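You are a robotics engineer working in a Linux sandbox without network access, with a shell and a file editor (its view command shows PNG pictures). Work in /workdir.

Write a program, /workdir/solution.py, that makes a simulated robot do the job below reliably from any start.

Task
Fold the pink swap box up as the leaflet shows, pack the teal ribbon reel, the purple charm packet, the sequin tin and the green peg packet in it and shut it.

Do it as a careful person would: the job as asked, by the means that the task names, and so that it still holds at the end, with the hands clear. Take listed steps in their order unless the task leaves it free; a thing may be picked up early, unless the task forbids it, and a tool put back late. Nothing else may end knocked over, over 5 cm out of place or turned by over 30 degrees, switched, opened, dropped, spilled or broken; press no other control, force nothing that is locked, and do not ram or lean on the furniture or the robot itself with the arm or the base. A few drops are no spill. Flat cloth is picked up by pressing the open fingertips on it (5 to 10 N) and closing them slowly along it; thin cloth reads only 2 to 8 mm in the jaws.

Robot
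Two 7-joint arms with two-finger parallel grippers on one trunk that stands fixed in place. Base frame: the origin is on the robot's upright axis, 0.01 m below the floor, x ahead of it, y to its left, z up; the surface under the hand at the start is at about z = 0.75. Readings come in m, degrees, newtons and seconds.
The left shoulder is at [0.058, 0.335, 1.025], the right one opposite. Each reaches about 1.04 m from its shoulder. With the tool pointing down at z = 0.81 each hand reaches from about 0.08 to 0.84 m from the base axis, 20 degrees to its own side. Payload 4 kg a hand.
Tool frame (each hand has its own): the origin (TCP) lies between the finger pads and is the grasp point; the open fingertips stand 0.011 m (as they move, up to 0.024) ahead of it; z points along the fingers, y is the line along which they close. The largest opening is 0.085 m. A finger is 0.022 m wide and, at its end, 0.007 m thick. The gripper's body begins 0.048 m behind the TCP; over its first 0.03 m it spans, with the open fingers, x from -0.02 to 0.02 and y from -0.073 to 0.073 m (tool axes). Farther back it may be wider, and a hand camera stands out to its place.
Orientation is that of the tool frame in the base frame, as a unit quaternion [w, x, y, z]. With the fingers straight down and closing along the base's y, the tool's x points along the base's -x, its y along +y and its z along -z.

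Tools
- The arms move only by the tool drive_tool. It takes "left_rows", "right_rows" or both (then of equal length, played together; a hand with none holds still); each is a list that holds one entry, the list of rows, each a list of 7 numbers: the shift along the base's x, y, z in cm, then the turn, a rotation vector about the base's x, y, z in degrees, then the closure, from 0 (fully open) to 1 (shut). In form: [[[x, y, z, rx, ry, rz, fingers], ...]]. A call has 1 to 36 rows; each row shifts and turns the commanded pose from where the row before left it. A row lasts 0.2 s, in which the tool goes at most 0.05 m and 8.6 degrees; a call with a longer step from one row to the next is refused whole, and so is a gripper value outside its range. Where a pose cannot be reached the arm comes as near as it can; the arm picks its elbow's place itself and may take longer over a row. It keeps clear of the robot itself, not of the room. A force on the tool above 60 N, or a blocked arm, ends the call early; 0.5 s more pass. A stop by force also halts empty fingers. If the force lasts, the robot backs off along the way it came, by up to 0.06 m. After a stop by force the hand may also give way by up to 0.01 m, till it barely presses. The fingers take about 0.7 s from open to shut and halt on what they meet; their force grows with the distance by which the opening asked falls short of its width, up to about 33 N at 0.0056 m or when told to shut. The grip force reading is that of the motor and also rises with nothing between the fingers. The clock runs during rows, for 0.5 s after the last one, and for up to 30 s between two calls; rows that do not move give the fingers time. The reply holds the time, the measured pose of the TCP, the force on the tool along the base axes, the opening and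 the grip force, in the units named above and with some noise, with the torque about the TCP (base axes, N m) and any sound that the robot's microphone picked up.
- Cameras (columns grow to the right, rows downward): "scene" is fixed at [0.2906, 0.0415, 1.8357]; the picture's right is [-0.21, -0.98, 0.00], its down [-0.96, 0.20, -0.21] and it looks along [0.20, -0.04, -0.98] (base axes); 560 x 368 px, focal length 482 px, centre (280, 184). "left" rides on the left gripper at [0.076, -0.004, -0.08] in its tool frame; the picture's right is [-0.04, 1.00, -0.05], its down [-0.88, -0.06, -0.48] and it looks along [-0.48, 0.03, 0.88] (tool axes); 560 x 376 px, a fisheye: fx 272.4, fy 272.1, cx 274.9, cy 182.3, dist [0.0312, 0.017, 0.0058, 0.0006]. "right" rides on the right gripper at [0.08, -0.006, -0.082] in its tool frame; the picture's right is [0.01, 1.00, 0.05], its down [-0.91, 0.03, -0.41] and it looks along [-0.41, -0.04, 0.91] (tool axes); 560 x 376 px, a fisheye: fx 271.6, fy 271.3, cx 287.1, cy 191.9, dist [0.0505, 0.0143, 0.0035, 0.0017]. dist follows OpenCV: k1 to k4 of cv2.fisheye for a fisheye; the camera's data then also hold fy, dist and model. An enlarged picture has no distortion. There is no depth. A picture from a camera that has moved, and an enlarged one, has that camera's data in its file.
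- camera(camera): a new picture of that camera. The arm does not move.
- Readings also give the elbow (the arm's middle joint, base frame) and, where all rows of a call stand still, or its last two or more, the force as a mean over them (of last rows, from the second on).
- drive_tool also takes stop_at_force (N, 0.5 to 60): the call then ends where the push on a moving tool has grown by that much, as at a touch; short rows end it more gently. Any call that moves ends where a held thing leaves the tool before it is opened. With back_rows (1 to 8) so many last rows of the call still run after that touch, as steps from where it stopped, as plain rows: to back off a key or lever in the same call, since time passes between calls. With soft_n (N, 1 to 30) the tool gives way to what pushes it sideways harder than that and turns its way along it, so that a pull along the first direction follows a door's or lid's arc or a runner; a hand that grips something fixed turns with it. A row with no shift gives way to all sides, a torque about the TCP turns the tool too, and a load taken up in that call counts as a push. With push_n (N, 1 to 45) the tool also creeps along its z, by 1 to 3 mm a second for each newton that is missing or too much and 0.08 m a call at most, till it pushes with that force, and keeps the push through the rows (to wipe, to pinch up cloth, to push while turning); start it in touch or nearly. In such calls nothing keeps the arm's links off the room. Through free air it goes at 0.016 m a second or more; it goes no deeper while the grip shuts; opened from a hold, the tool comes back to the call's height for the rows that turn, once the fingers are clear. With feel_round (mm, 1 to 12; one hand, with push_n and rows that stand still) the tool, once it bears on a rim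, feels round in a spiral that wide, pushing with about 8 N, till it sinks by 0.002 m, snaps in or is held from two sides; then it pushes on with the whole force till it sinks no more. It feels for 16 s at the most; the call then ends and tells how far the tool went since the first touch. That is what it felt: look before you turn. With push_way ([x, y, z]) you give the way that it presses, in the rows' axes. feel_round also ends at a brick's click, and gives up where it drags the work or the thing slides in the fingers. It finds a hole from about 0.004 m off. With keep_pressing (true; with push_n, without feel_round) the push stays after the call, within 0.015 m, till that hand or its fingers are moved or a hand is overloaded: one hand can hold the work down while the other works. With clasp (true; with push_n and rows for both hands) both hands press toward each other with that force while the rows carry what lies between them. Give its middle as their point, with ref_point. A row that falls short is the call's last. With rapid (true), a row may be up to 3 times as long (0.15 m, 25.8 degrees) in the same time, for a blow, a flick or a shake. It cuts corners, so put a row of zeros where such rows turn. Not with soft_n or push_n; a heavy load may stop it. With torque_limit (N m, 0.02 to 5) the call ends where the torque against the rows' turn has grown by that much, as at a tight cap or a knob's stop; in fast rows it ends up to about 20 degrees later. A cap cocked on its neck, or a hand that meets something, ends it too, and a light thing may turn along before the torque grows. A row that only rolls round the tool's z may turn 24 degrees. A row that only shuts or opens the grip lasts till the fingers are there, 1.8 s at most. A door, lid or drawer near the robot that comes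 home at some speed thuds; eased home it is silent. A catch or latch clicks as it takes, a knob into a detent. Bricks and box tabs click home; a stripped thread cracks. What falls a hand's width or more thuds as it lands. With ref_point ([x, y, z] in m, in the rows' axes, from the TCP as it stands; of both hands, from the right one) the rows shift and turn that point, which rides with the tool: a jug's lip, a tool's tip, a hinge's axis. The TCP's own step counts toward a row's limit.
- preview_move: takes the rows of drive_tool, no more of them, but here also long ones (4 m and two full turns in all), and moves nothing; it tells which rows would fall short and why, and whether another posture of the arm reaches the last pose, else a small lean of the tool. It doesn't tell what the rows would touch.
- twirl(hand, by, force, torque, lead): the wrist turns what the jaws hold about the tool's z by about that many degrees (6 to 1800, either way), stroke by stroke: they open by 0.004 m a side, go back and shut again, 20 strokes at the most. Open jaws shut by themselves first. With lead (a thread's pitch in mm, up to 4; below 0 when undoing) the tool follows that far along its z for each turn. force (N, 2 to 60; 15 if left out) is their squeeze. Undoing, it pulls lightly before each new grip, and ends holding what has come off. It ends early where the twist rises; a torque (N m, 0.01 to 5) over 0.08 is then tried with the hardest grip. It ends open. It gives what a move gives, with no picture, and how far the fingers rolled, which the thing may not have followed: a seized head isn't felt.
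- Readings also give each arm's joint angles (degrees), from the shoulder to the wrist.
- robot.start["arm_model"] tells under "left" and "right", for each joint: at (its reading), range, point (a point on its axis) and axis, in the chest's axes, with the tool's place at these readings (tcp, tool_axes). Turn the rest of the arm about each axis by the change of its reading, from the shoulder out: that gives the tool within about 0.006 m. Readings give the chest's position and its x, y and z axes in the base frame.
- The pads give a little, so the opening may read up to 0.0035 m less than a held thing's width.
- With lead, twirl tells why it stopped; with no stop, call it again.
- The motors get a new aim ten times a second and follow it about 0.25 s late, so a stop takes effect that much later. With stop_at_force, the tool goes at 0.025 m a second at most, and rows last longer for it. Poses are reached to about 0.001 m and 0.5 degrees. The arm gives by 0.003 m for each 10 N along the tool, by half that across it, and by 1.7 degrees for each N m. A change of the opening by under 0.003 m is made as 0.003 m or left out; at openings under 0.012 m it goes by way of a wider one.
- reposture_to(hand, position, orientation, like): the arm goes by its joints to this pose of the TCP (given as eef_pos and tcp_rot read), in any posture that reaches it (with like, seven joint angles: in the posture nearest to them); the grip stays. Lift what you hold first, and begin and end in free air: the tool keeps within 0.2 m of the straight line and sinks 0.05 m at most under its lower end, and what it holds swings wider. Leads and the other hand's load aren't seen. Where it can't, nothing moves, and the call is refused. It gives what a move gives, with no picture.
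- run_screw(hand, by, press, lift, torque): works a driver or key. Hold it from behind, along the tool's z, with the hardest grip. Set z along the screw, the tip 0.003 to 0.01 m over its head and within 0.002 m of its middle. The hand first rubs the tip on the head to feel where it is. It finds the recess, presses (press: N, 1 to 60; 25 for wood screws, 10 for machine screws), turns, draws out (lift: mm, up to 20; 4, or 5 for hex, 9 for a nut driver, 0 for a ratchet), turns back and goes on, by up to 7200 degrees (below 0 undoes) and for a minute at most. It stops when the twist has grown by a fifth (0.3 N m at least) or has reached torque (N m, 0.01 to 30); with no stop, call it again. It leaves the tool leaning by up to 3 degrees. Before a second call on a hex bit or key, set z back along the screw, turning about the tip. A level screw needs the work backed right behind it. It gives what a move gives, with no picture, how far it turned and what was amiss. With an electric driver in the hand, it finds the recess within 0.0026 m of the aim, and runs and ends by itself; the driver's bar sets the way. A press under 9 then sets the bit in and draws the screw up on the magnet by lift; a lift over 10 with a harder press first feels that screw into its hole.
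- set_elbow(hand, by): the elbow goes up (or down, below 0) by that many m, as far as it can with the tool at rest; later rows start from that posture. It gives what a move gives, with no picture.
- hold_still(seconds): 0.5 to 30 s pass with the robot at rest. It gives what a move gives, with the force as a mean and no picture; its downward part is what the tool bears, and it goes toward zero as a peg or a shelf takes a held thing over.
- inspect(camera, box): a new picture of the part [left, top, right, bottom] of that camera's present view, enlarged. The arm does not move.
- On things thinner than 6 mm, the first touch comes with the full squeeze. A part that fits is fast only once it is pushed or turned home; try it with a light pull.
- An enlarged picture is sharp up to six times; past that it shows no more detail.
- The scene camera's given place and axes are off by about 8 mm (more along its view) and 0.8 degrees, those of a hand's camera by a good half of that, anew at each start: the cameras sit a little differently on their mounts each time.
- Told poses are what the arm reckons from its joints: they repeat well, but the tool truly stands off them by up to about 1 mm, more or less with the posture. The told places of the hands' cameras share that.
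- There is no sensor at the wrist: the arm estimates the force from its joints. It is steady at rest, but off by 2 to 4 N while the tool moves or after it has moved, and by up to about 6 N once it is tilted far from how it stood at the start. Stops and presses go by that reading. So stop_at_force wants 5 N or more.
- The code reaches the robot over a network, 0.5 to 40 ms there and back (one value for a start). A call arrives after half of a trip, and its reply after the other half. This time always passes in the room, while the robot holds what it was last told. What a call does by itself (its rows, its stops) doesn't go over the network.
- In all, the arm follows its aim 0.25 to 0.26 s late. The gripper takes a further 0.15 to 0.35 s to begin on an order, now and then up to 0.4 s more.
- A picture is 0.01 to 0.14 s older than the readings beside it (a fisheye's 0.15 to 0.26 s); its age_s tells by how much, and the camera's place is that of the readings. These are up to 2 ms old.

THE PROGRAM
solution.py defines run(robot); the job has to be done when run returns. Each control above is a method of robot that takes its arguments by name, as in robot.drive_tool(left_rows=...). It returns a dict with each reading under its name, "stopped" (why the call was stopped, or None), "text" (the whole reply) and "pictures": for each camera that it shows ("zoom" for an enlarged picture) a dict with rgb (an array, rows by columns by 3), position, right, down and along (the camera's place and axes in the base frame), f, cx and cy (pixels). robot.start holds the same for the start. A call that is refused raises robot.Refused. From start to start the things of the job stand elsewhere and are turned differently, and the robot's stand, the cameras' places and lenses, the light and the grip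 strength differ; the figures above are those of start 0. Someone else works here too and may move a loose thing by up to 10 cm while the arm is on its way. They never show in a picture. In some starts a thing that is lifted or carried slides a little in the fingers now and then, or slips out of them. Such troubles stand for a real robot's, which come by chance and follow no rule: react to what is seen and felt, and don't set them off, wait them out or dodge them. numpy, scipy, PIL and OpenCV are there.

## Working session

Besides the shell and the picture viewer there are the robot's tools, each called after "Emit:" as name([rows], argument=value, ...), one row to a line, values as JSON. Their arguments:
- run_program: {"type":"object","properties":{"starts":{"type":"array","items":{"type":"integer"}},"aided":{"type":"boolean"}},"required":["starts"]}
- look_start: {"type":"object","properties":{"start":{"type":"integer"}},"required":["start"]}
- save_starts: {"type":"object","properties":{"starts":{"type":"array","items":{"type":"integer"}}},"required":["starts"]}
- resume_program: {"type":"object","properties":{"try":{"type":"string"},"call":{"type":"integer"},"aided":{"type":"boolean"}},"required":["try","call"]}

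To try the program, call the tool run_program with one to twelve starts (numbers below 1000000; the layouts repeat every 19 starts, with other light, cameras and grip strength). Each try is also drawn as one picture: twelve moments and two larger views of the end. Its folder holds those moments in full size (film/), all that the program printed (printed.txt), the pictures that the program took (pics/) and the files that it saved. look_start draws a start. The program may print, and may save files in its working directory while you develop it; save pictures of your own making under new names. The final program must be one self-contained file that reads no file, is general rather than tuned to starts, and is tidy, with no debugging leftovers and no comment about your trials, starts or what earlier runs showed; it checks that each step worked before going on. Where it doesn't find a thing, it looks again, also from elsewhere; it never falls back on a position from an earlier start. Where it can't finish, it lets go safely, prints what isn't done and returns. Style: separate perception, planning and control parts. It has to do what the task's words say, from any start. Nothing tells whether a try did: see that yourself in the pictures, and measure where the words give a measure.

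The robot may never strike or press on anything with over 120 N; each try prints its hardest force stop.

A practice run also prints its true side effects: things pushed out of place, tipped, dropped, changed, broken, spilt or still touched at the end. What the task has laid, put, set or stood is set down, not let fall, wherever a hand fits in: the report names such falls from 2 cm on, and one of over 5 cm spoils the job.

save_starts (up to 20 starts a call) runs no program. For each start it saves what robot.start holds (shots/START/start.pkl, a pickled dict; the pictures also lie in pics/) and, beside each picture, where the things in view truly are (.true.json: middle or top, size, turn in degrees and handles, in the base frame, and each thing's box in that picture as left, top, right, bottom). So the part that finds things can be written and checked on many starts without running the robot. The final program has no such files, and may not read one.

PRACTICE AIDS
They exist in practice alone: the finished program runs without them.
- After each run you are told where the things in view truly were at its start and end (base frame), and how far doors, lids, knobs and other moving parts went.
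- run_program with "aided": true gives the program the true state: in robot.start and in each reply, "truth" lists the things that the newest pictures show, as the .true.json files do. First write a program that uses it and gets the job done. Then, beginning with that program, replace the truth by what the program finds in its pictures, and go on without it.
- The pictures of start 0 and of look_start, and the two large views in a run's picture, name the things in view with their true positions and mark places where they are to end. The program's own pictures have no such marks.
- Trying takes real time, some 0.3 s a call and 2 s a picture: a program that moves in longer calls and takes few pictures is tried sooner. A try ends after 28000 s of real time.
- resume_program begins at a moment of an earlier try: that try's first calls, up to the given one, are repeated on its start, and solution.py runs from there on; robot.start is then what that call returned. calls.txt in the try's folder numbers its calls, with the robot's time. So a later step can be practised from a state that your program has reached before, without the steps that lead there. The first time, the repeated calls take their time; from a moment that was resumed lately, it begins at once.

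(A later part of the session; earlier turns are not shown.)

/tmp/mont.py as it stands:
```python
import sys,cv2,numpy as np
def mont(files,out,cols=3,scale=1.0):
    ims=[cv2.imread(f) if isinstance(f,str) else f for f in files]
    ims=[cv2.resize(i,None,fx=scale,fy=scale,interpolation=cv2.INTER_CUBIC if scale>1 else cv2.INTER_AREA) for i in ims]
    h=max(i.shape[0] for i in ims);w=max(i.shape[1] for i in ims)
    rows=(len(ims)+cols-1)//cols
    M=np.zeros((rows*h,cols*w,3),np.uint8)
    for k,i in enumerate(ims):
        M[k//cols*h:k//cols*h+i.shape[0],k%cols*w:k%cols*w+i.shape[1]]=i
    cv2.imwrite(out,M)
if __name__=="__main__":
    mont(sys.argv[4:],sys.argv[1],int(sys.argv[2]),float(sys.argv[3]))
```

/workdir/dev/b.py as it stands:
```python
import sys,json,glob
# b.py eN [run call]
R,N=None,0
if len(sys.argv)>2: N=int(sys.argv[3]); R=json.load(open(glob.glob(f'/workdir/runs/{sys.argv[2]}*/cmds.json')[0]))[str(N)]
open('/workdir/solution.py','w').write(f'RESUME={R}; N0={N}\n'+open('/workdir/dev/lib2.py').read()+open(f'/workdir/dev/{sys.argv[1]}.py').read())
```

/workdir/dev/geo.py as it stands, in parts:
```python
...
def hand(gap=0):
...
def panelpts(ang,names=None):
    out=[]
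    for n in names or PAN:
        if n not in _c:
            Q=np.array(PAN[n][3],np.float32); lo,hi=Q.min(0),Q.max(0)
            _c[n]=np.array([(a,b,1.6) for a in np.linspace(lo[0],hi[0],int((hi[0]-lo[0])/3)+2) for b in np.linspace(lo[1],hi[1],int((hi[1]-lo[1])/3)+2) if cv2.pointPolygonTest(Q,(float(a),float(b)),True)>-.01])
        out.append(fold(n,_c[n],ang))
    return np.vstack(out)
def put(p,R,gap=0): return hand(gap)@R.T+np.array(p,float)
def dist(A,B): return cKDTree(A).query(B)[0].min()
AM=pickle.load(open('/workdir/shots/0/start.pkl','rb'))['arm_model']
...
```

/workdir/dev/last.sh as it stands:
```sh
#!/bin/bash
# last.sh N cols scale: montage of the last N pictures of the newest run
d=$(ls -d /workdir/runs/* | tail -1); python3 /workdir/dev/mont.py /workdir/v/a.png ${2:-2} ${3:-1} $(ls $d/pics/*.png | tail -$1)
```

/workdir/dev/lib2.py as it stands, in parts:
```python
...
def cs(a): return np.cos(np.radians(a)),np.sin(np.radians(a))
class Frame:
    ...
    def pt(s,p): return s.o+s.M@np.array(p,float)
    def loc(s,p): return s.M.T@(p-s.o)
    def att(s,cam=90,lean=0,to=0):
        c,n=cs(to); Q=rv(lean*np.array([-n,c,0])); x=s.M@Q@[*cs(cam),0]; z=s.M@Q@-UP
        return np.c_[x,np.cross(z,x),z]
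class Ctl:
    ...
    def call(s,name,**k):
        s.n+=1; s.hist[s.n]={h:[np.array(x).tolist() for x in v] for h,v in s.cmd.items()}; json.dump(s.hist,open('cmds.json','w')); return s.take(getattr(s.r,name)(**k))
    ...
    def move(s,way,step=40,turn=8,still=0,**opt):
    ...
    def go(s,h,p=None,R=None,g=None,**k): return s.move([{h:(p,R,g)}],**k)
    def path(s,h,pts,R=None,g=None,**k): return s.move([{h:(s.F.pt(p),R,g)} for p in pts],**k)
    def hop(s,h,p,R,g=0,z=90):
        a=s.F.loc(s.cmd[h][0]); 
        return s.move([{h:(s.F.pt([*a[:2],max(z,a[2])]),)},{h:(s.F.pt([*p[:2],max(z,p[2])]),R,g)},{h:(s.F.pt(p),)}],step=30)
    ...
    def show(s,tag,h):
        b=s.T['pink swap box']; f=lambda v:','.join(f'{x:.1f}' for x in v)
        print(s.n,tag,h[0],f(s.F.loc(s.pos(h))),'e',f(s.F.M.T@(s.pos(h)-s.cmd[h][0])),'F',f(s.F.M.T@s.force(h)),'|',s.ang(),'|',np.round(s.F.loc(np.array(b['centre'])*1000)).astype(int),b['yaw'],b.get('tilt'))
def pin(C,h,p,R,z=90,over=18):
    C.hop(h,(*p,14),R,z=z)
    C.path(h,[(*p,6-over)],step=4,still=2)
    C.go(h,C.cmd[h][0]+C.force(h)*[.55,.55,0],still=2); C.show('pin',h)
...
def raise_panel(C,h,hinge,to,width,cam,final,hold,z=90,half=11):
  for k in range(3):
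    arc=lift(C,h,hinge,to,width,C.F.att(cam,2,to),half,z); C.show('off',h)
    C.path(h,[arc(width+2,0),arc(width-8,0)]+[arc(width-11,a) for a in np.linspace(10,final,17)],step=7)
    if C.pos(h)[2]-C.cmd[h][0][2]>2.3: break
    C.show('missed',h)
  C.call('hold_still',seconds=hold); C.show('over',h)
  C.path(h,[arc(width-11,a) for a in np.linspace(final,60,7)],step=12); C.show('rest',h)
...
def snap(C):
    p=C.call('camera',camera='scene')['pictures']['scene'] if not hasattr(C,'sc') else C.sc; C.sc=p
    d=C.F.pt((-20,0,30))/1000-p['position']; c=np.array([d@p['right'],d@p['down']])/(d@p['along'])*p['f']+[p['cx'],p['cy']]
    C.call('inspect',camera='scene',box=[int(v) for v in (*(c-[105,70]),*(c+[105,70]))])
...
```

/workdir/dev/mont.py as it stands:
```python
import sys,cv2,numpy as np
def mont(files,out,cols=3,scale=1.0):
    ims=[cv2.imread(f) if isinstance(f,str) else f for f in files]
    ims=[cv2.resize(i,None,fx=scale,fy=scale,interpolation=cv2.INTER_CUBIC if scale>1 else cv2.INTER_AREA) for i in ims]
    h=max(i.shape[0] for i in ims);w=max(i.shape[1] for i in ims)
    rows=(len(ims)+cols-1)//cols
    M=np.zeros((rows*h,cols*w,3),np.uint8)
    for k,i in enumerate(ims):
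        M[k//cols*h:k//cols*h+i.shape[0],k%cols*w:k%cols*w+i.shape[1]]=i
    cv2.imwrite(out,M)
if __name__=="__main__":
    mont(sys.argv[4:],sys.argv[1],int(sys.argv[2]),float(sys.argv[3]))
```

View /workdir/v/a.png

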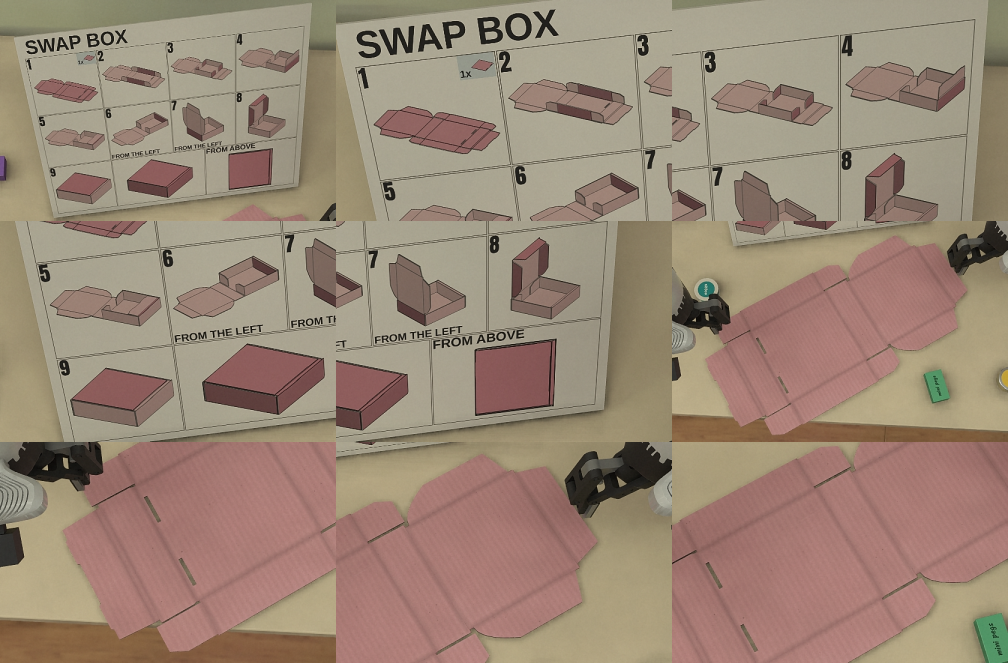

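```bash
cd /workdir && cat > dev/e11.py <<'EOF'
def jawd(C,u,z,L,G,d):
    c,n=cs(L); b=np.interp(G,[0,25,51,70,85],[0,1,3.5,8,13])
    return C.F.pt((u+d*(-G/2*c-b*n),0,z+G/2*n-b*c)),C.F.att(270,L,90-90*d),G
def run(robot):
    C=Ctl(robot); F=C.F=Frame([483,61.6,749.7],94.5); A,B=F.A,F.B; h=A
    C.path(h,[(84,0,66)]); C.go(h,g=0,still=3); C.show('out',h)
    for z in (50,46,42,38):
        C.path(h,[(80,0,z)],step=4,still=2); C.show('seat',h)
    C.path(h,[(80,0,70)]); C.show('seated',h); C.call('camera',camera=A)
    C.path(B,[(-25,0,70)],step=10); C.hop(B,(-340,0,70),F.att(270,3,180),z=70); C.show('free',B)
    pin(C,A,(0,0),F.att(270,25,0),z=70)
    h=B
    arc=lambda r,a,dz=0: (-297.5-6.5-r*cs(a)[0],0,1.6+r*cs(a)[1]+dz)
    C.hop(h,arc(45,0,8),F.att(270,3,180),z=40)
    C.path(h,[arc(45,0,-3),arc(39,0,-3),arc(27,0,-4)],step=3,still=1); C.show('edge',h)
    C.path(h,[arc(27+a/13,a,-1) for a in range(0,61,4)],step=4); C.show('lifted',h)
    C.path(h,[arc(48,50),arc(55,25)],step=8); C.show('off',h)
    snap(C)
    L,G=42,36
    C.move([{h:jawd(C,-352,14,L,G,-1)}]); C.move([{h:jawd(C,-344,5,L,G,-1)},{h:jawd(C,-322,5,L,G,-1)}],step=5); C.show('under',h)
    P=lambda r,a:{h:jawd(C,-86.7-r*cs(a)[0],1.6+r*cs(a)[1],L,G,-1)}
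    C.move([P(np.interp(a,[1,30],[235,222]),a) for a in range(1,31,3)],step=10); C.show('up',h)
    C.move([P(np.interp(a,[30,60],[222,205]),a) for a in range(33,61,3)],step=12); C.show('up',h)
    C.move([P(205,a) for a in range(63,97,3)],step=12); C.show('up',h)
    snap(C)
    C.move([P(205,a) for a in range(90,35,-5)],step=20); C.show('rest',h)
    snap(C)
EOF
python3 dev/b.py e11 029 74
```

```text
(no output)
```

Emit:
resume_program(try="029_start0", call=74, aided=true)

```text
start 0: the program ran to its end; ended at 259 s after 27 calls; force stops 0; side effects: swap box is still touched; swap box roll is still touched; picture: runs/030_start0/film.png
truly, at the start (base frame, m): pink swap box middle [0.48, 0.058, 0.751], turned -176.0 degrees; teal ribbon reel middle [0.595, 0.382, 0.759], turned 146.0 degrees; pink swap box inside top [0.48, 0.057, 0.753], turned -176.0 degrees; purple charm packet middle [0.643, -0.376, 0.759], turned -118.0 degrees; sequin tin middle [0.426, 0.412, 0.76], turned 52.0 degrees; green peg packet middle [0.497, -0.311, 0.758], turned 176.0 degrees; pink swap box wall top middle [0.471, 0.196, 0.751], turned to -0.0 degrees (shut 90.0, open 0.0); pink swap box inner wall middle [0.47, 0.223, 0.751], turned to 0.0 degrees (shut 90.0, open 0.0); pink swap box front wall middle [0.473, 0.169, 0.751], turned to -0.0 degrees (shut 90.0, open 0.0); pink swap box left front ear middle [0.578, 0.177, 0.751], turned to -0.0 degrees (shut 90.0, open 0.0); pink swap box right front ear middle [0.368, 0.164, 0.751], turned to -0.0 degrees (shut 90.0, open 0.0); pink swap box right lid wing middle [0.398, -0.167, 0.751], turned to 0.0 degrees (shut 90.0, open 0.0); pink swap box lid middle [0.493, -0.158, 0.751], turned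 to 0.0 degrees (shut 90.0, open 0.0); pink swap box left side middle [0.585, 0.065, 0.751], turned to 0.0 degrees (shut 90.0, open 0.0); pink swap box lid flap middle [0.5, -0.258, 0.751], turned to 0.0 degrees (shut 90.0, open 0.0); pink swap box right back ear middle [0.382, -0.058, 0.751], turned to 0.0 degrees (shut 90.0, open 0.0)
truly, at the end (base frame, m): pink swap box middle [0.483, 0.062, 0.751], turned -175.0 degrees; teal ribbon reel middle [0.595, 0.382, 0.759], turned 146.0 degrees; pink swap box inside top [0.483, 0.06, 0.753], turned -175.0 degrees; sequin tin middle [0.426, 0.412, 0.76], turned 52.0 degrees; green peg packet middle [0.49, -0.336, 0.758], turned 168.0 degrees; pink swap box inner wall middle [0.477, 0.141, 0.775], turned to 86.2 degrees (shut 90.0, open 0.0); pink swap box front wall middle [0.476, 0.149, 0.776], turned to 89.5 degrees (shut 90.0, open 0.0); pink swap box wall top middle [0.476, 0.145, 0.799], turned to 93.0 degrees (shut 90.0, open 0.0); pink swap box left side middle [0.564, 0.069, 0.776], turned to 89.6 degrees (shut 90.0, open 0.0); pink swap box right side middle [0.402, 0.055, 0.776], turned to 90.0 degrees (shut 90.0, open 0.0); pink swap box left front ear middle [0.529, 0.149, 0.776], turned to 89.6 degrees (shut 90.0, open 0.0); pink swap box right back ear middle [0.436, -0.029, 0.775], turned to 82.9 degrees (shut 90.0, open 0.0); pink swap box left back ear middle [0.545, -0.022, 0.776], turned to 77.5 degrees (shut 90.0, open 0.0); pink swap box back wall middle [0.492, -0.048, 0.751], turned to 0.0 degrees (shut 90.0, open 0.0); pink swap box lid middle [0.501, -0.153, 0.751], turned to -0.0 degrees (shut 90.0, open 0.0); pink swap box lid flap middle [0.509, -0.254, 0.751], turned to -0.0 degrees (shut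 90.0, open 0.0)
truly, parts that move: pink swap box wall top turns from 90 (shut) to 0 (open) degrees: -0 at the start, -0 to 97 on the way, 93 at the end; pink swap box inner wall turns from 90 (shut) to 0 (open) degrees: 0 at the start, 0 to 101 on the way, 86.2 at the end; pink swap box front wall turns from 90 (shut) to 0 (open) degrees: -0 at the start, -0 to 90.5 on the way, 89.5 at the end; pink swap box left front ear turns from 90 (shut) to 0 (open) degrees: -0 at the start, -0 to 92.7 on the way, 89.6 at the end; pink swap box right front ear turns from 90 (shut) to 0 (open) degrees: -0 at the start, -0 to -0 on the way, -0 at the end; pink swap box right lid wing turns from 90 (shut) to 0 (open) degrees: 0 at the start, 0 to 0 on the way, 0 at the end; pink swap box lid turns from 90 (shut) to 0 (open) degrees: 0 at the start, 0 to 0 on the way, -0 at the end; pink swap box left side turns from 90 (shut) to 0 (open) degrees: 0 at the start, 0 to 90 on the way, 89.6 at the end
76 out l 84.5,-0.7,66.3 e 0.5,-0.7,0.3 F 1.9,0.1,-1.2 | fwall=90 iwall=100 lbear=78 lfear=90 lside=90 rbear=83 rside=90 wtop=79 | [0 0 1] -175.0 0
   > heard: click, click
77 seat l 80.5,-1.1,51.5 e 0.5,-1.1,1.5 F 1.0,0.9,4.1 | iwall=98 wtop=81 | [0 0 1] -175.0 0
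78 seat l 79.5,-1.0,51.1 e -0.5,-1.0,5.1 F 0.2,2.2,11.5 |  | [0 0 1] -175.0 0
79 seat l 79.4,-0.9,50.5 e -0.6,-0.9,8.5 F 0.5,4.3,17.4 | iwall=92 wtop=88 | [0 0 1] -175.0 0
80 seat l 79.3,-0.9,50.0 e -0.7,-0.9,12.0 F 2.5,5.0,23.6 | iwall=86 wtop=93 | [0 0 1] -175.0 0
81 seated l 80.0,-0.6,69.9 e -0.0,-0.6,-0.1 F 1.5,0.6,-1.6 | fwall=89 | [0 0 1] -175.0 0
84 free r -339.4,-0.8,68.5 e 0.6,-0.8,-1.5 F 0.7,-0.5,-1.1 |  | [0 0 1] -175.0 0
87 pin l 0.4,-1.8,3.5 e -2.8,-5.5,15.5 F -0.5,0.6,25.6 | fwall=90 lbear=78 rbear=83 | [0 0 1] -175.0 0
89 edge r -338.3,-2.4,2.6 e -7.3,-2.4,5.0 F -10.8,0.7,13.4 |  | [0 0 1] -175.0 0
90 lifted r -318.7,-1.1,26.3 e 1.1,-1.1,-1.6 F -0.0,-1.3,-0.4 |  | [0 0 1] -175.0 0
91 off r -350.8,-2.5,28.0 e 3.0,-2.5,3.1 F 4.6,-0.6,9.7 |  | [0 0 1] -175.0 0
95 under r -308.6,-2.4,16.5 e -1.3,-2.4,1.0 F -3.1,-3.1,7.7 |  | [0 0 1] -175.0 0
96 up r -267.7,-1.1,115.4 e 1.0,-1.1,-1.4 F 1.6,-2.9,-0.6 |  | [0 0 1] -175.0 0
97 up r -173.3,-1.2,187.8 e 1.2,-1.2,-1.9 F 1.7,-3.1,-0.8 |  | [0 0 1] -175.0 0
98 up r -48.9,-1.1,214.6 e 1.7,-1.1,-1.4 F 1.3,-3.6,-0.2 |  | [0 0 1] -175.0 0
100 rest r -227.7,-1.1,142.2 e 1.3,-1.1,-1.7 F 1.5,-3.3,0.1 |  | [0 0 1] -175.0 0
```

```bash
cd /workdir && bash dev/last.sh 4 2 1; ls runs/030_start0/pics
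```

```text
110_left.json
110_left.png
122_scene.json
122_scene.png
123_zoom.json
123_zoom.png
130_zoom.json
130_zoom.png
132_zoom.json
132_zoom.png
```

View /workdir/v/a.png

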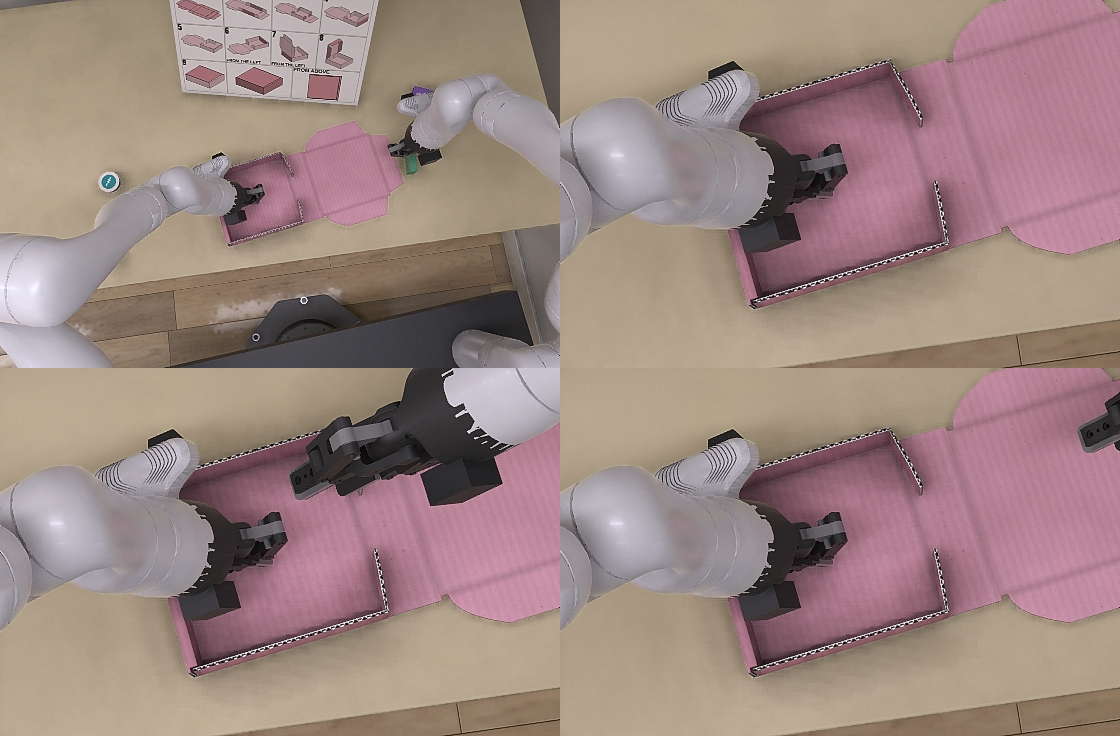

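```bash
cd /workdir && python3 - <<'EOF'
s=open('/workdir/dev/e11.py').read()
a=s.index("    C.path(h,[(84,0,66)])"); b=s.index("    h=B\n")
s=s[:a]+'''    C.hop(B,F.loc(np.array([490,-336,800])),F.att(180-94.5-12+180),g=70,z=100)
    C.go(B,np.array([490,-336,749.7]),step=15); C.go(B,g=29,still=4); C.go(B,np.array([490,-336,800])); C.go(B,np.array([450,-500,800])); C.go(B,np.array([450,-500,750]),step=10); C.go(B,g=60,still=3); C.go(B,np.array([450,-500,820]))
'''+s[b:]
open('/workdir/dev/e12.py','w').write(s)
EOF
python3 dev/b.py e12 030 101; tail -3 runs/030_start0/calls.txt
```

```text
99 255.5 s inspect
100 258.6 s drive_tool
101 258.6 s inspect
```

Emit:
resume_program(try="030_start0", call=101, aided=true)

```text
start 0: the program ran to its end; ended at 300 s after 22 calls; force stops 0; side effects: swap box is still touched; swap box flap is still touched; swap box roll is still touched; picture: runs/031_start0/film.png
truly, at the start (base frame, m): pink swap box middle [0.48, 0.058, 0.751], turned -176.0 degrees; teal ribbon reel middle [0.595, 0.382, 0.759], turned 146.0 degrees; pink swap box inside top [0.48, 0.057, 0.753], turned -176.0 degrees; purple charm packet middle [0.643, -0.376, 0.759], turned -118.0 degrees; sequin tin middle [0.426, 0.412, 0.76], turned 52.0 degrees; green peg packet middle [0.497, -0.311, 0.758], turned 176.0 degrees; pink swap box wall top middle [0.471, 0.196, 0.751], turned to -0.0 degrees (shut 90.0, open 0.0); pink swap box inner wall middle [0.47, 0.223, 0.751], turned to 0.0 degrees (shut 90.0, open 0.0); pink swap box front wall middle [0.473, 0.169, 0.751], turned to -0.0 degrees (shut 90.0, open 0.0); pink swap box left front ear middle [0.578, 0.177, 0.751], turned to -0.0 degrees (shut 90.0, open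 0.0); pink swap box right front ear middle [0.368, 0.164, 0.751], turned to -0.0 degrees (shut 90.0, open 0.0); pink swap box right lid wing middle [0.398, -0.167, 0.751], turned to 0.0 degrees (shut 90.0, open 0.0); pink swap box lid middle [0.493, -0.158, 0.751], turned to 0.0 degrees (shut 90.0, open 0.0); pink swap box left side middle [0.585, 0.065, 0.751], turned to 0.0 degrees (shut 90.0, open 0.0); pink swap box lid flap middle [0.5, -0.258, 0.751], turned to 0.0 degrees (shut 90.0, open 0.0); pink swap box right back ear middle [0.382, -0.058, 0.751], turned to 0.0 degrees (shut 90.0, open 0.0)
truly, at the end (base frame, m): pink swap box middle [0.483, 0.065, 0.751], turned -175.0 degrees; teal ribbon reel middle [0.595, 0.382, 0.759], turned 146.0 degrees; pink swap box inside top [0.483, 0.064, 0.753], turned -175.0 degrees; sequin tin middle [0.426, 0.412, 0.76], turned 52.0 degrees; green peg packet middle [0.451, -0.498, 0.758], turned 168.0 degrees; pink swap box lid flap middle [0.503, -0.182, 0.893], turned to 20.7 degrees (shut 90.0, open 0.0); pink swap box inner wall middle [0.476, 0.145, 0.775], turned to 85.6 degrees (shut 90.0, open 0.0); pink swap box front wall middle [0.476, 0.152, 0.776], turned to 89.4 degrees (shut 90.0, open 0.0); pink swap box wall top middle [0.476, 0.149, 0.799], turned to 93.5 degrees (shut 90.0, open 0.0); pink swap box left side middle [0.564, 0.072, 0.776], turned to 89.6 degrees (shut 90.0, open 0.0); pink swap box right side middle [0.401, 0.059, 0.776], turned to 90.0 degrees (shut 90.0, open 0.0); pink swap box left front ear middle [0.528, 0.153, 0.776], turned to 89.6 degrees (shut 90.0, open 0.0); pink swap box right back ear middle [0.435, -0.025, 0.775], turned to 82.8 degrees (shut 90.0, open 0.0); pink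 swap box lid middle [0.498, -0.122, 0.813], turned to 49.0 degrees (shut 90.0, open 0.0); pink swap box left back ear middle [0.545, -0.019, 0.776], turned to 77.5 degrees (shut 90.0, open 0.0); pink swap box back wall middle [0.492, -0.045, 0.751], turned to 0.0 degrees (shut 90.0, open 0.0)
truly, parts that move: pink swap box wall top turns from 90 (shut) to 0 (open) degrees: -0 at the start, -0 to 93.5 on the way, 93.5 at the end; pink swap box inner wall turns from 90 (shut) to 0 (open) degrees: 0 at the start, 0 to 100.5 on the way, 85.6 at the end; pink swap box front wall turns from 90 (shut) to 0 (open) degrees: -0 at the start, -0 to 90.5 on the way, 89.4 at the end; pink swap box left front ear turns from 90 (shut) to 0 (open) degrees: -0 at the start, -0 to 90.1 on the way, 89.6 at the end; pink swap box right front ear turns from 90 (shut) to 0 (open) degrees: -0 at the start, -0 to -0 on the way, -0 at the end; pink swap box right lid wing turns from 90 (shut) to 0 (open) degrees: 0 at the start, 0 to 0 on the way, 0 at the end; pink swap box lid turns from 90 (shut) to 0 (open) degrees: 0 at the start, 0 to 49.1 on the way, 49 at the end; pink swap box left side turns from 90 (shut) to 0 (open) degrees: 0 at the start, 0 to 89.6 on the way, 89.6 at the end
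111 edge r -341.6,-3.2,0.5 e -10.6,-3.2,2.9 F -17.1,0.6,9.9 | fwall=89 iwall=86 lbear=78 lfear=90 lside=90 rbear=83 rside=90 wtop=93 | [1 0 1] -175.0 0
112 lifted r -326.1,-2.2,28.7 e -6.3,-2.2,0.7 F -11.8,1.4,6.3 | lbear=77 lflap=46 wtop=94 | [3 0 1] -175.0 0
113 off r -352.4,-1.6,22.4 e 1.4,-1.6,-2.4 F 0.8,-0.6,1.0 | lflap=19 | [3 0 1] -175.0 0
117 under r -308.3,-2.9,15.2 e -1.0,-2.9,-0.4 F -4.0,-3.0,4.5 | lflap=20 | [3 0 1] -175.0 0
118 up r -268.3,-2.2,115.4 e 0.5,-2.2,-1.4 F -1.6,-2.9,-0.7 | lbear=78 lid=16 lflap=28 | [3 0 1] -175.0 0
119 up r -172.8,-1.7,188.1 e 1.7,-1.7,-1.5 F 0.3,-3.9,-0.3 | bwall=10 lflap=23 | [3 0 1] -175.0 0
120 up r -48.1,-2.1,213.8 e 2.4,-2.1,-2.2 F 0.1,-3.4,0.2 | bwall=12 lflap=22 | [3 0 1] -175.0 0
122 rest r -227.1,-1.4,141.3 e 1.9,-1.4,-2.6 F 1.9,-4.1,1.2 | lid=49 lflap=21 | [3 0 1] -175.0 0
```

```bash
cd /workdir && cat >> dev/lib2.py <<'EOF'
def jawd(C,u,z,L,G,d):
    c,n=cs(L); b=np.interp(G,[0,25,51,70,85],[0,1,3.5,8,13])
    return C.F.pt((u+d*(-G/2*c-b*n),0,z+G/2*n-b*c)),C.F.att(270,L,90-90*d),G
EOF
cat > dev/e13.py <<'EOF'
def run(robot):
    C=Ctl(robot); F=C.F=Frame([483,65,749.7],94.7); A,B=F.A,F.B; h=B
    def hold(b,l,L,G=0,depth=20):
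        p=np.array([-86.7,1.6])+sum(r*np.array([-cs(a)[0],cs(a)[1]]) for r,a in((47.8,b),(163,b+l),(39-depth,90-L)))
        return {h:(F.pt((p[0],0,p[1])),F.att(270,L,180),G)}
    C.move([hold(0,45,25,36)],step=8); C.move([hold(0,45,25)],still=4); C.show('pinch',h)
    C.move([hold(a,45-a,25) for a in range(5,46,5)],step=8); C.show('straight',h)
    C.move([hold(a,0,np.interp(a,[45,93],[25,-15])) for a in range(48,94,3)],step=12,still=10); C.show('up',h)
    snap(C)
    C.move([hold(a,0,np.interp(a,[0,45,93],[0,10,-15])) for a in range(90,-1,-5)],step=20); C.show('flat',h)
    C.path(A,[(0,0,70)],step=10); C.show('A off',A)
    pin(C,A,(-190,0),F.att(270,33,0),z=70)
    C.go(h,g=30,still=2); C.path(h,[(-297,0,60)]); C.show('flap rest',h)
    arc=lambda r,a: (-297.5-9-r*cs(a)[0],0,1.6+r*cs(a)[1])
    C.hop(h,arc(45,25),F.att(270,8,180),z=60)
    C.path(h,[arc(28,a) for a in np.linspace(30,160,14)],step=8); C.call('hold_still',seconds=10); C.show('flap over',h)
    C.path(h,[arc(28,a) for a in np.linspace(160,50,8)],step=12); C.show('flap rest',h)
    for s in(-1,1): raise_panel(C,B,(-235,s*76.9),90*s,38,270,165,12,z=70)
    C.hop(h,(-350,0,70),F.att(270,45,180),z=70); C.show('wings',h)
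    snap(C)
    C.path(A,[(-190,0,10),(-170,0,60),(-120,0,100),(0,0,100)],step=10); C.show('A off',A)
    snap(C)
EOF
python3 dev/b.py e13 031 123; tail -1 runs/031_start0/calls.txt
```

```text
123 300.4 s inspect
```

Emit:
resume_program(try="031_start0", call=123, aided=true)

```text
start 0: the program ran to its end; ended at 445 s after 45 calls; force stops 0; side effects: none; picture: runs/032_start0/film.png
truly, at the start (base frame, m): pink swap box middle [0.48, 0.058, 0.751], turned -176.0 degrees; teal ribbon reel middle [0.595, 0.382, 0.759], turned 146.0 degrees; pink swap box inside top [0.48, 0.057, 0.753], turned -176.0 degrees; purple charm packet middle [0.643, -0.376, 0.759], turned -118.0 degrees; sequin tin middle [0.426, 0.412, 0.76], turned 52.0 degrees; green peg packet middle [0.497, -0.311, 0.758], turned 176.0 degrees; pink swap box wall top middle [0.471, 0.196, 0.751], turned to -0.0 degrees (shut 90.0, open 0.0); pink swap box inner wall middle [0.47, 0.223, 0.751], turned to 0.0 degrees (shut 90.0, open 0.0); pink swap box front wall middle [0.473, 0.169, 0.751], turned to -0.0 degrees (shut 90.0, open 0.0); pink swap box left front ear middle [0.578, 0.177, 0.751], turned to -0.0 degrees (shut 90.0, open 0.0); pink swap box right front ear middle [0.368, 0.164, 0.751], turned to -0.0 degrees (shut 90.0, open 0.0); pink swap box right lid wing middle [0.398, -0.167, 0.751], turned to 0.0 degrees (shut 90.0, open 0.0); pink swap box lid middle [0.493, -0.158, 0.751], turned to 0.0 degrees (shut 90.0, open 0.0); pink swap box left side middle [0.585, 0.065, 0.751], turned to 0.0 degrees (shut 90.0, open 0.0); pink swap box lid flap middle [0.5, -0.258, 0.751], turned to 0.0 degrees (shut 90.0, open 0.0); pink swap box right back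 ear middle [0.382, -0.058, 0.751], turned to 0.0 degrees (shut 90.0, open 0.0)
truly, at the end (base frame, m): pink swap box middle [0.472, 0.068, 0.751], turned -171.0 degrees; teal ribbon reel middle [0.595, 0.382, 0.759], turned 146.0 degrees; pink swap box inside top [0.472, 0.067, 0.753], turned -171.0 degrees; purple charm packet middle [0.643, -0.376, 0.759], turned -118.0 degrees; sequin tin middle [0.426, 0.412, 0.76], turned 52.0 degrees; green peg packet middle [0.451, -0.498, 0.758], turned 168.0 degrees; pink swap box lid flap middle [0.517, -0.221, 0.787], turned to 96.5 degrees (shut 90.0, open 0.0); pink swap box wall top middle [0.459, 0.151, 0.8], turned to 83.4 degrees (shut 90.0, open 0.0); pink swap box left side middle [0.553, 0.081, 0.776], turned to 88.9 degrees (shut 90.0, open 0.0); pink swap box inner wall middle [0.46, 0.147, 0.777], turned to 95.7 degrees (shut 90.0, open 0.0); pink swap box front wall middle [0.459, 0.154, 0.776], turned to 89.4 degrees (shut 90.0, open 0.0); pink swap box left front ear middle [0.511, 0.159, 0.776], turned to 89.6 degrees (shut 90.0, open 0.0); pink swap box right side middle [0.391, 0.056, 0.776], turned to 89.1 degrees (shut 90.0, open 0.0); pink swap box left back ear middle [0.541, -0.011, 0.776], turned to 77.6 degrees (shut 90.0, open 0.0); pink swap box right back ear middle [0.431, -0.026, 0.776], turned to 83.0 degrees (shut 90.0, open 0.0); pink swap box back wall middle [0.489, -0.041, 0.752], turned to 0.9 degrees (shut 90.0, open 0.0)
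truly, parts that move: pink swap box wall top turns from 90 (shut) to 0 (open) degrees: -0 at the start, -0 to 93.5 on the way, 83.4 at the end; pink swap box inner wall turns from 90 (shut) to 0 (open) degrees: 0 at the start, 0 to 95.8 on the way, 95.7 at the end; pink swap box front wall turns from 90 (shut) to 0 (open) degrees: -0 at the start, -0 to 89.5 on the way, 89.4 at the end; pink swap box left front ear turns from 90 (shut) to 0 (open) degrees: -0 at the start, -0 to 89.8 on the way, 89.6 at the end; pink swap box right front ear turns from 90 (shut) to 0 (open) degrees: -0 at the start, -0 to -0 on the way, -0 at the end; pink swap box right lid wing turns from 90 (shut) to 0 (open) degrees: 0 at the start, -0.1 to 161.7 on the way, 96.8 at the end; pink swap box lid turns from 90 (shut) to 0 (open) degrees: 0 at the start, 0 to 48.9 on the way, 0 at the end; pink swap box left side turns from 90 (shut) to 0 (open) degrees: 0 at the start, 0 to 89.6 on the way, 88.9 at the end
ear=89 rside=89 wtop=83 | [-2  1  2] -176.0 1
130 flat r -300.0,-3.2,21.0 e -2.5,-3.2,0.4 F -4.6,0.6,1.2 | lbear=78 lid=1 lflap=89 rbear=83 | [-2  0  1] -175.0 0
131 A off l 0.6,-0.1,69.4 e 0.6,-0.1,-0.6 F 2.2,1.3,-1.7 |  | [3 1 2] -175.0 0
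134 pin l -189.6,-1.3,3.9 e -4.2,-4.3,15.9 F -1.0,0.8,20.4 | lbear=78 | [2 1 1] -175.0 0
136 flap rest r -295.1,-3.2,58.5 e 1.9,-3.2,-1.5 F 0.6,-1.5,0.0 | lflap=51 | [2 1 1] -175.0 0
139 flap over r -277.2,-2.7,9.7 e 3.0,-2.7,-1.5 F -0.9,-0.4,3.2 | lflap=162 | [2 1 1] -175.0 0
140 flap rest r -322.4,-2.7,20.6 e 2.1,-2.7,-2.5 F 1.4,-1.1,0.7 | lflap=96 | [2 1 1] -175.0 0
142 edge r -234.0,-125.1,0.6 e 1.0,-12.2,4.0 F -0.3,-13.7,3.1 |  | [3 1 1] -176.0 0
143 lifted r -235.6,-116.2,21.7 e -0.6,-11.6,2.5 F -1.8,-14.0,1.6 | llwing=32 | [3 1 1] -177.0 0
144 off r -232.4,-138.0,2.7 e 2.6,-2.1,-1.9 F -0.9,-0.3,-0.5 | llwing=10 | [3 1 1] -177.0 0
146 over r -232.5,-63.9,10.3 e 2.5,-2.1,1.7 F 1.9,0.0,6.3 | iwall=96 llwing=157 | [3 1 2] -177.0 0
147 rest r -232.9,-103.4,22.6 e 2.1,-2.0,-2.4 F 0.0,-0.9,-0.5 | llwing=94 | [3 1 1] -177.0 0
149 edge r -233.2,118.5,2.4 e 1.8,5.6,5.8 F -0.6,14.9,23.3 | iwall=96 | [ 3 -1  2] -176.0 0
150 lifted r -233.6,101.7,16.7 e 1.4,-2.9,-2.5 F 0.8,-0.9,-0.4 |  | [ 3 -1  2] -176.0 0
151 off r -233.6,133.6,1.7 e 1.4,-2.3,-2.9 F 0.5,-0.3,0.6 |  | [ 3 -1  2] -176.0 0
152 missed r -233.2,59.7,6.4 e 1.8,-2.2,-2.2 F 0.3,-0.9,0.3 |  | [ 5 -1  1] -173.0 0
154 edge r -232.8,118.5,0.5 e 2.2,5.6,3.9 F 1.8,13.6,18.3 |  | [ 5 -1  1] -173.0 0
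155 lifted r -235.7,113.0,12.8 e -0.7,8.3,-6.4 F -0.2,13.3,-1.7 | rlwing=18 | [5 2 1] -172.0 0
156 off r -233.2,133.1,1.3 e 1.8,-2.8,-3.3 F 0.4,-1.2,1.0 | rlwing=4 | [5 2 1] -172.0 0
157 missed r -232.5,55.6,10.2 e 2.5,-6.2,1.6 F 0.4,-1.5,8.0 | rlwing=155 | [5 4 2] -171.0 0
159 edge r -233.1,117.5,0.4 e 1.9,4.6,3.8 F 0.5,13.3,20.7 | rlwing=78 | [5 6 2] -171.0 0
160 lifted r -233.2,100.9,16.7 e 1.8,-3.8,-2.5 F 0.2,0.2,-0.5 |  | [5 6 2] -171.0 0
161 off r -233.3,132.7,1.9 e 1.7,-3.2,-2.7 F 1.1,-0.6,-0.6 |  | [5 6 2] -171.0 0
162 missed r -232.8,56.6,9.0 e 2.2,-5.2,0.4 F 0.5,0.2,7.3 | rlwing=159 | [5 6 2] -171.0 0
163 over r -232.6,56.5,8.4 e 2.4,-5.3,-0.2 F 0.2,-0.3,6.5 | rlwing=162 | [5 6 2] -171.0 0
164 rest r -233.5,98.2,22.0 e 1.5,-3.2,-3.0 F 0.4,-0.4,-0.4 | rlwing=97 | [5 6 2] -171.0 0
165 wings r -348.5,-3.0,67.5 e 1.5,-3.0,-2.5 F 1.6,-3.2,-0.3 |  | [5 6 2] -171.0 0
167 A off l 0.9,-0.8,100.4 e 0.9,-0.8,0.4 F -0.2,1.2,-1.9 | fwall=89 lfear=90 wtop=83 | [ 4 11  1] -171.0 0
```

```bash
cd /workdir && head -8 runs/032_start0/printed.txt; bash dev/last.sh 4 2 1
```

```text
125 pinch r -255.4,-2.6,131.8 e 2.4,-2.6,-2.3 F 1.4,-2.1,0.7 | fwall=89 iwall=86 lbear=78 lfear=90 lside=90 lid=46 lflap=19 rbear=83 rside=90 wtop=94 | [1 0 1] -175.0 0
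126 straight r -237.8,-1.1,161.3 e 6.0,-1.1,-6.6 F 8.0,-3.8,-10.3 | lside=89 lid=37 lflap=11 wtop=93 | [-1  1  2] -176.0 0
127 up r -68.5,-2.3,227.6 e 2.3,-2.3,-2.9 F -2.1,-1.4,-10.2 | bwall=80 iwall=96 lbear=89 lflap=6 rbear=89 rside=89 wtop=83 | [-2  1  2] -176.0 1
130 flat r -300.0,-3.2,21.0 e -2.5,-3.2,0.4 F -4.6,0.6,1.2 | lbear=78 lid=1 lflap=89 rbear=83 | [-2  0  1] -175.0 0
131 A off l 0.6,-0.1,69.4 e 0.6,-0.1,-0.6 F 2.2,1.3,-1.7 |  | [3 1 2] -175.0 0
134 pin l -189.6,-1.3,3.9 e -4.2,-4.3,15.9 F -1.0,0.8,20.4 | lbear=78 | [2 1 1] -175.0 0
136 flap rest r -295.1,-3.2,58.5 e 1.9,-3.2,-1.5 F 0.6,-1.5,0.0 | lflap=51 | [2 1 1] -175.0 0
139 flap over r -277.2,-2.7,9.7 e 3.0,-2.7,-1.5 F -0.9,-0.4,3.2 | lflap=162 | [2 1 1] -175.0 0
```

View /workdir/v/a.png

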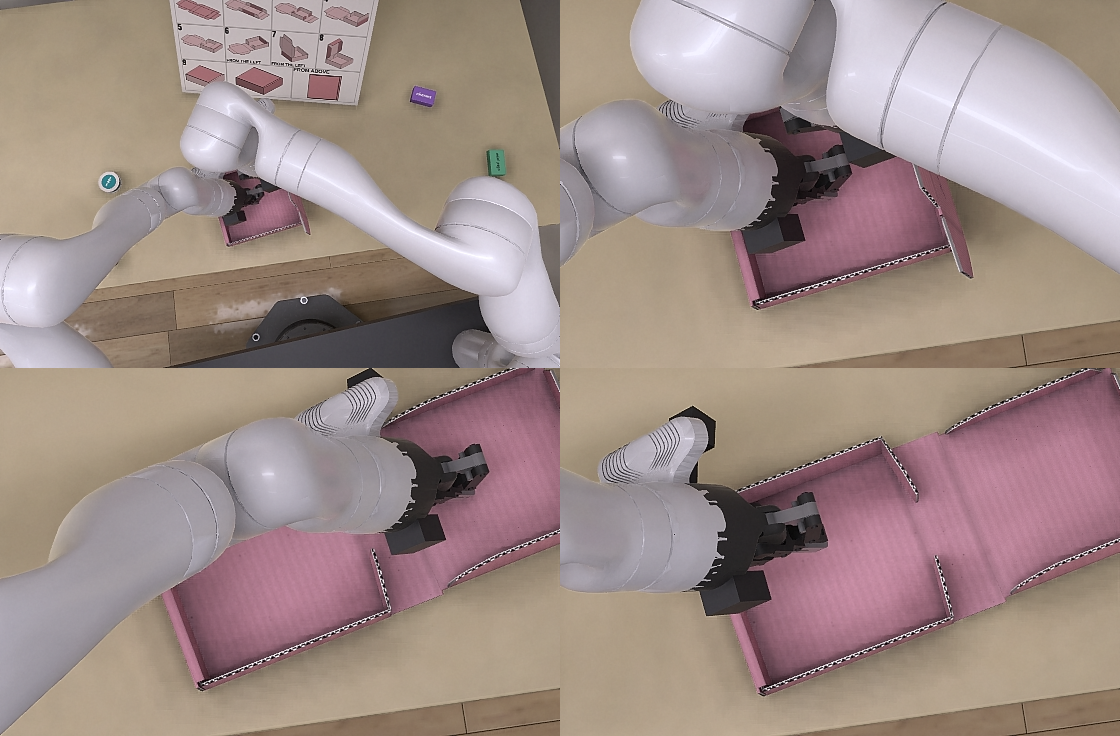

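```bash
cd /workdir
cat > /tmp/c1.py <<'EOF'
import sys; sys.path.insert(0,'/workdir/dev')
from geo import *
def cs(a): return np.cos(np.radians(a)),np.sin(np.radians(a))
for s,vB,lean in((1,-20,15),(1,0,20),(1,10,28),(-1,35,30),(-1,20,35),(-1,10,40)):
  B=put((-86.7,vB,190),att(270,lean,270 if s>0 else 90),3)
  for la in(0,10):
    out=[]
    for w in range(0,161,20):
        c,n=cs(w); p=(-86.7+27*n-14*c,s*(76.9+27*c+14*n),172)
        A=put(p,att(0,la*min(1,w/90),0))
        out.append('%d/%d'%(dist(A,B),dist(A,panelpts({'back':90},['lid','flap']))))
    print(s,vB,lean,la,out)
print(AM['left']['range'])
EOF
python3 /tmp/c1.py
```

```text
1 -20 15 0 ['56/0', '58/2', '58/0', '55/2', '48/6', '39/10', '29/11', '20/9', '12/6']
1 -20 15 10 ['56/0', '58/0', '57/1', '54/8', '48/15', '41/18', '33/19', '24/17', '15/11']
1 0 20 0 ['46/0', '49/2', '49/0', '45/2', '38/6', '29/10', '20/11', '11/9', '3/6']
1 0 20 10 ['46/0', '49/0', '48/1', '45/8', '39/15', '30/18', '20/19', '10/17', '2/11']
1 10 28 0 ['43/0', '46/2', '45/0', '42/2', '35/6', '27/10', '18/11', '10/9', '2/6']
1 10 28 10 ['43/0', '45/0', '45/1', '42/8', '36/15', '28/18', '19/19', '9/17', '1/11']
-1 35 30 0 ['63/0', '67/2', '68/0', '67/2', '63/6', '54/10', '43/11', '33/9', '24/6']
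-1 35 30 10 ['63/0', '67/0', '71/1', '71/8', '66/15', '60/18', '50/19', '40/17', '30/11']
-1 20 35 0 ['61/0', '64/2', '65/0', '64/2', '60/6', '51/10', '41/11', '30/9', '21/6']
-1 20 35 10 ['61/0', '65/0', '69/1', '68/8', '64/15', '58/18', '48/19', '38/17', '28/11']
-1 10 40 0 ['63/0', '67/2', '68/0', '67/2', '62/6', '54/10', '44/11', '33/9', '24/6']
-1 10 40 10 ['63/0', '67/0', '71/1', '69/8', '63/15', '55/18', '47/19', '37/17', '30/11']
[[-175.0, 175.0], [-126.0, 126.0], [-175.0, 175.0], [2.0, 145.0], [-175.0, 175.0], [-117.0, 117.0], [-175.0, 175.0]]
```

```bash
cd /workdir && cat > /tmp/c1.py <<'EOF'
import sys; sys.path.insert(0,'/workdir/dev')
from geo import *
def cs(a): return np.cos(np.radians(a)),np.sin(np.radians(a))
H=hand(0); H=H[H[:,2]>-34]
def wingpose(s,w,r=27,z=176):
    c,n=cs(w); nrm=np.array([-c,s*n,0]); 
    if s>0: t=np.interp(w,[60,160],[90,30]); R=att(t+180,42,t)
    else: R=att(np.interp(w,[20,120],[270,350]),np.interp(w,[30,120],[15,25]),0)
    P=H@R.T; P=P[P[:,2]+z<192]; off=1.5-(P@nrm).min()
    return np.array((-86.7+r*n,s*(76.9+r*c),z))+off*nrm,R,off
for s,vB,lean in((1,0,0),(1,0,10),(1,0,15),(1,-15,10),(1,10,20),(-1,0,20),(-1,0,28),(-1,-15,30)):
    B=put((-86.7,vB,190),att(270,lean,270 if s>0 else 90),3)
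    out=[]
    for w in range(-20,161,20):
        p,R,off=wingpose(s,w)
        A=put(p,R)
        out.append('%d/%d/%d'%(dist(A,B),dist(A,panelpts({'back':90},['lid','flap'])),off))
    print(s,vB,lean,*out)
EOF
python3 /tmp/c1.py
```

```text
1 0 0 39/23/21 48/20/14 52/22/14 50/20/12 45/19/11 39/19/11 31/18/11 22/16/10 12/14/9 4/8/10
1 0 10 60/23/21 69/20/14 73/22/14 71/20/12 66/19/11 59/19/11 50/18/11 39/16/10 27/14/9 15/8/10
1 0 15 70/23/21 79/20/14 82/22/14 81/20/12 76/19/11 69/19/11 59/18/11 47/16/10 34/14/9 20/8/10
1 -15 10 75/23/21 84/20/14 87/22/14 86/20/12 81/19/11 74/19/11 64/18/11 51/16/10 37/14/9 23/8/10
1 10 20 68/23/21 76/20/14 79/22/14 77/20/12 72/19/11 67/19/11 58/18/11 47/16/10 34/14/9 21/8/10
-1 0 20 1/3/20 3/12/18 5/17/20 6/21/20 10/22/19 14/21/17 17/21/16 17/20/15 13/17/13 5/10/12
-1 0 28 12/3/20 18/12/18 22/17/20 25/21/20 28/22/19 28/21/17 28/21/16 27/20/15 19/17/13 11/10/12
-1 -15 30 8/3/20 12/12/18 15/17/20 18/21/20 20/22/19 22/21/17 23/21/16 22/20/15 13/17/13 3/10/12
```

```bash
cd /workdir && cat > dev/e14.py <<'EOF'
def wing(C,h,s,u0,final,hold):
    F=C.F
    def P(w,r=27,z=177,x=0):
        c,n=cs(w); nrm=np.array([-c,s*n,0]); W=np.arange(-20,161,20)
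        if s>0: t=np.interp(w,[60,160],[90,30]); R=F.att(t+180,42,t); off=np.interp(w,W,[21,14,14,12,11,11,11,10,9,10])
        else: R=F.att(np.interp(w,[20,120],[270,350]),np.interp(w,[30,120],[15,25]),0); off=np.interp(w,W,[20,19,20,20,19,17,16,15,13,12])
        return {h:(F.pt(np.array((u0+r*n,s*(76.9+r*c),z))+(off+x)*nrm),R,0)}
    C.move([{h:(F.pt((60,s*140,177)),P(0)[h][1],0)},{h:(F.pt((u0-32,s*140,177)),)},P(0,x=12)],step=25); C.show('behind',h); print(C.last[h+'_joint angles'])
    for a,b in((0,20),(30,80),(90,final)):
        C.move([P(w) for w in np.linspace(a,b,(b-a)//10+1)],step=8); C.show('w',h); C.show('B %.1f'%(C.last[F.B+'_finger_gap']*1000),F.B)
    C.call('hold_still',seconds=hold)
    C.move([P(w) for w in np.linspace(final,55,8)]+[{h:(F.pt((60,s*140,177)),)}],step=15); C.show('rest',h)
def run(robot):
    C=Ctl(robot); F=C.F=Frame([482,63,749.7],94.2); A,B=F.A,F.B; h=B
    C.path(B,[(-84,0,230)],R=F.att(270),step=6); C.go(B,g=14,still=1); C.show('open',B)
    C.path(B,[(-84,5,220)],R=F.att(270,30,90),step=6); C.show('lean',B)
    for z in(200,190): C.path(B,[(-84,5,z)],step=6); C.show('down',B)
    C.go(B,g=0,still=3); C.show('grip',B); C.call('camera',camera=B)
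    C.path(A,[(0,0,70),(60,0,120)],step=10); C.show('A off',A)
    wing(C,A,-1,-84,155,12); snap(C)
    C.go(B,g=14,still=1); C.path(B,[(-84,0,186)],R=F.att(270,12,270),step=6); C.go(B,g=0,still=3); C.show('regrip',B)
    wing(C,A,1,-84,155,12); snap(C); C.call('camera',camera=A)
EOF
python3 dev/b.py e14 032 127
```

```text
(no output)
```

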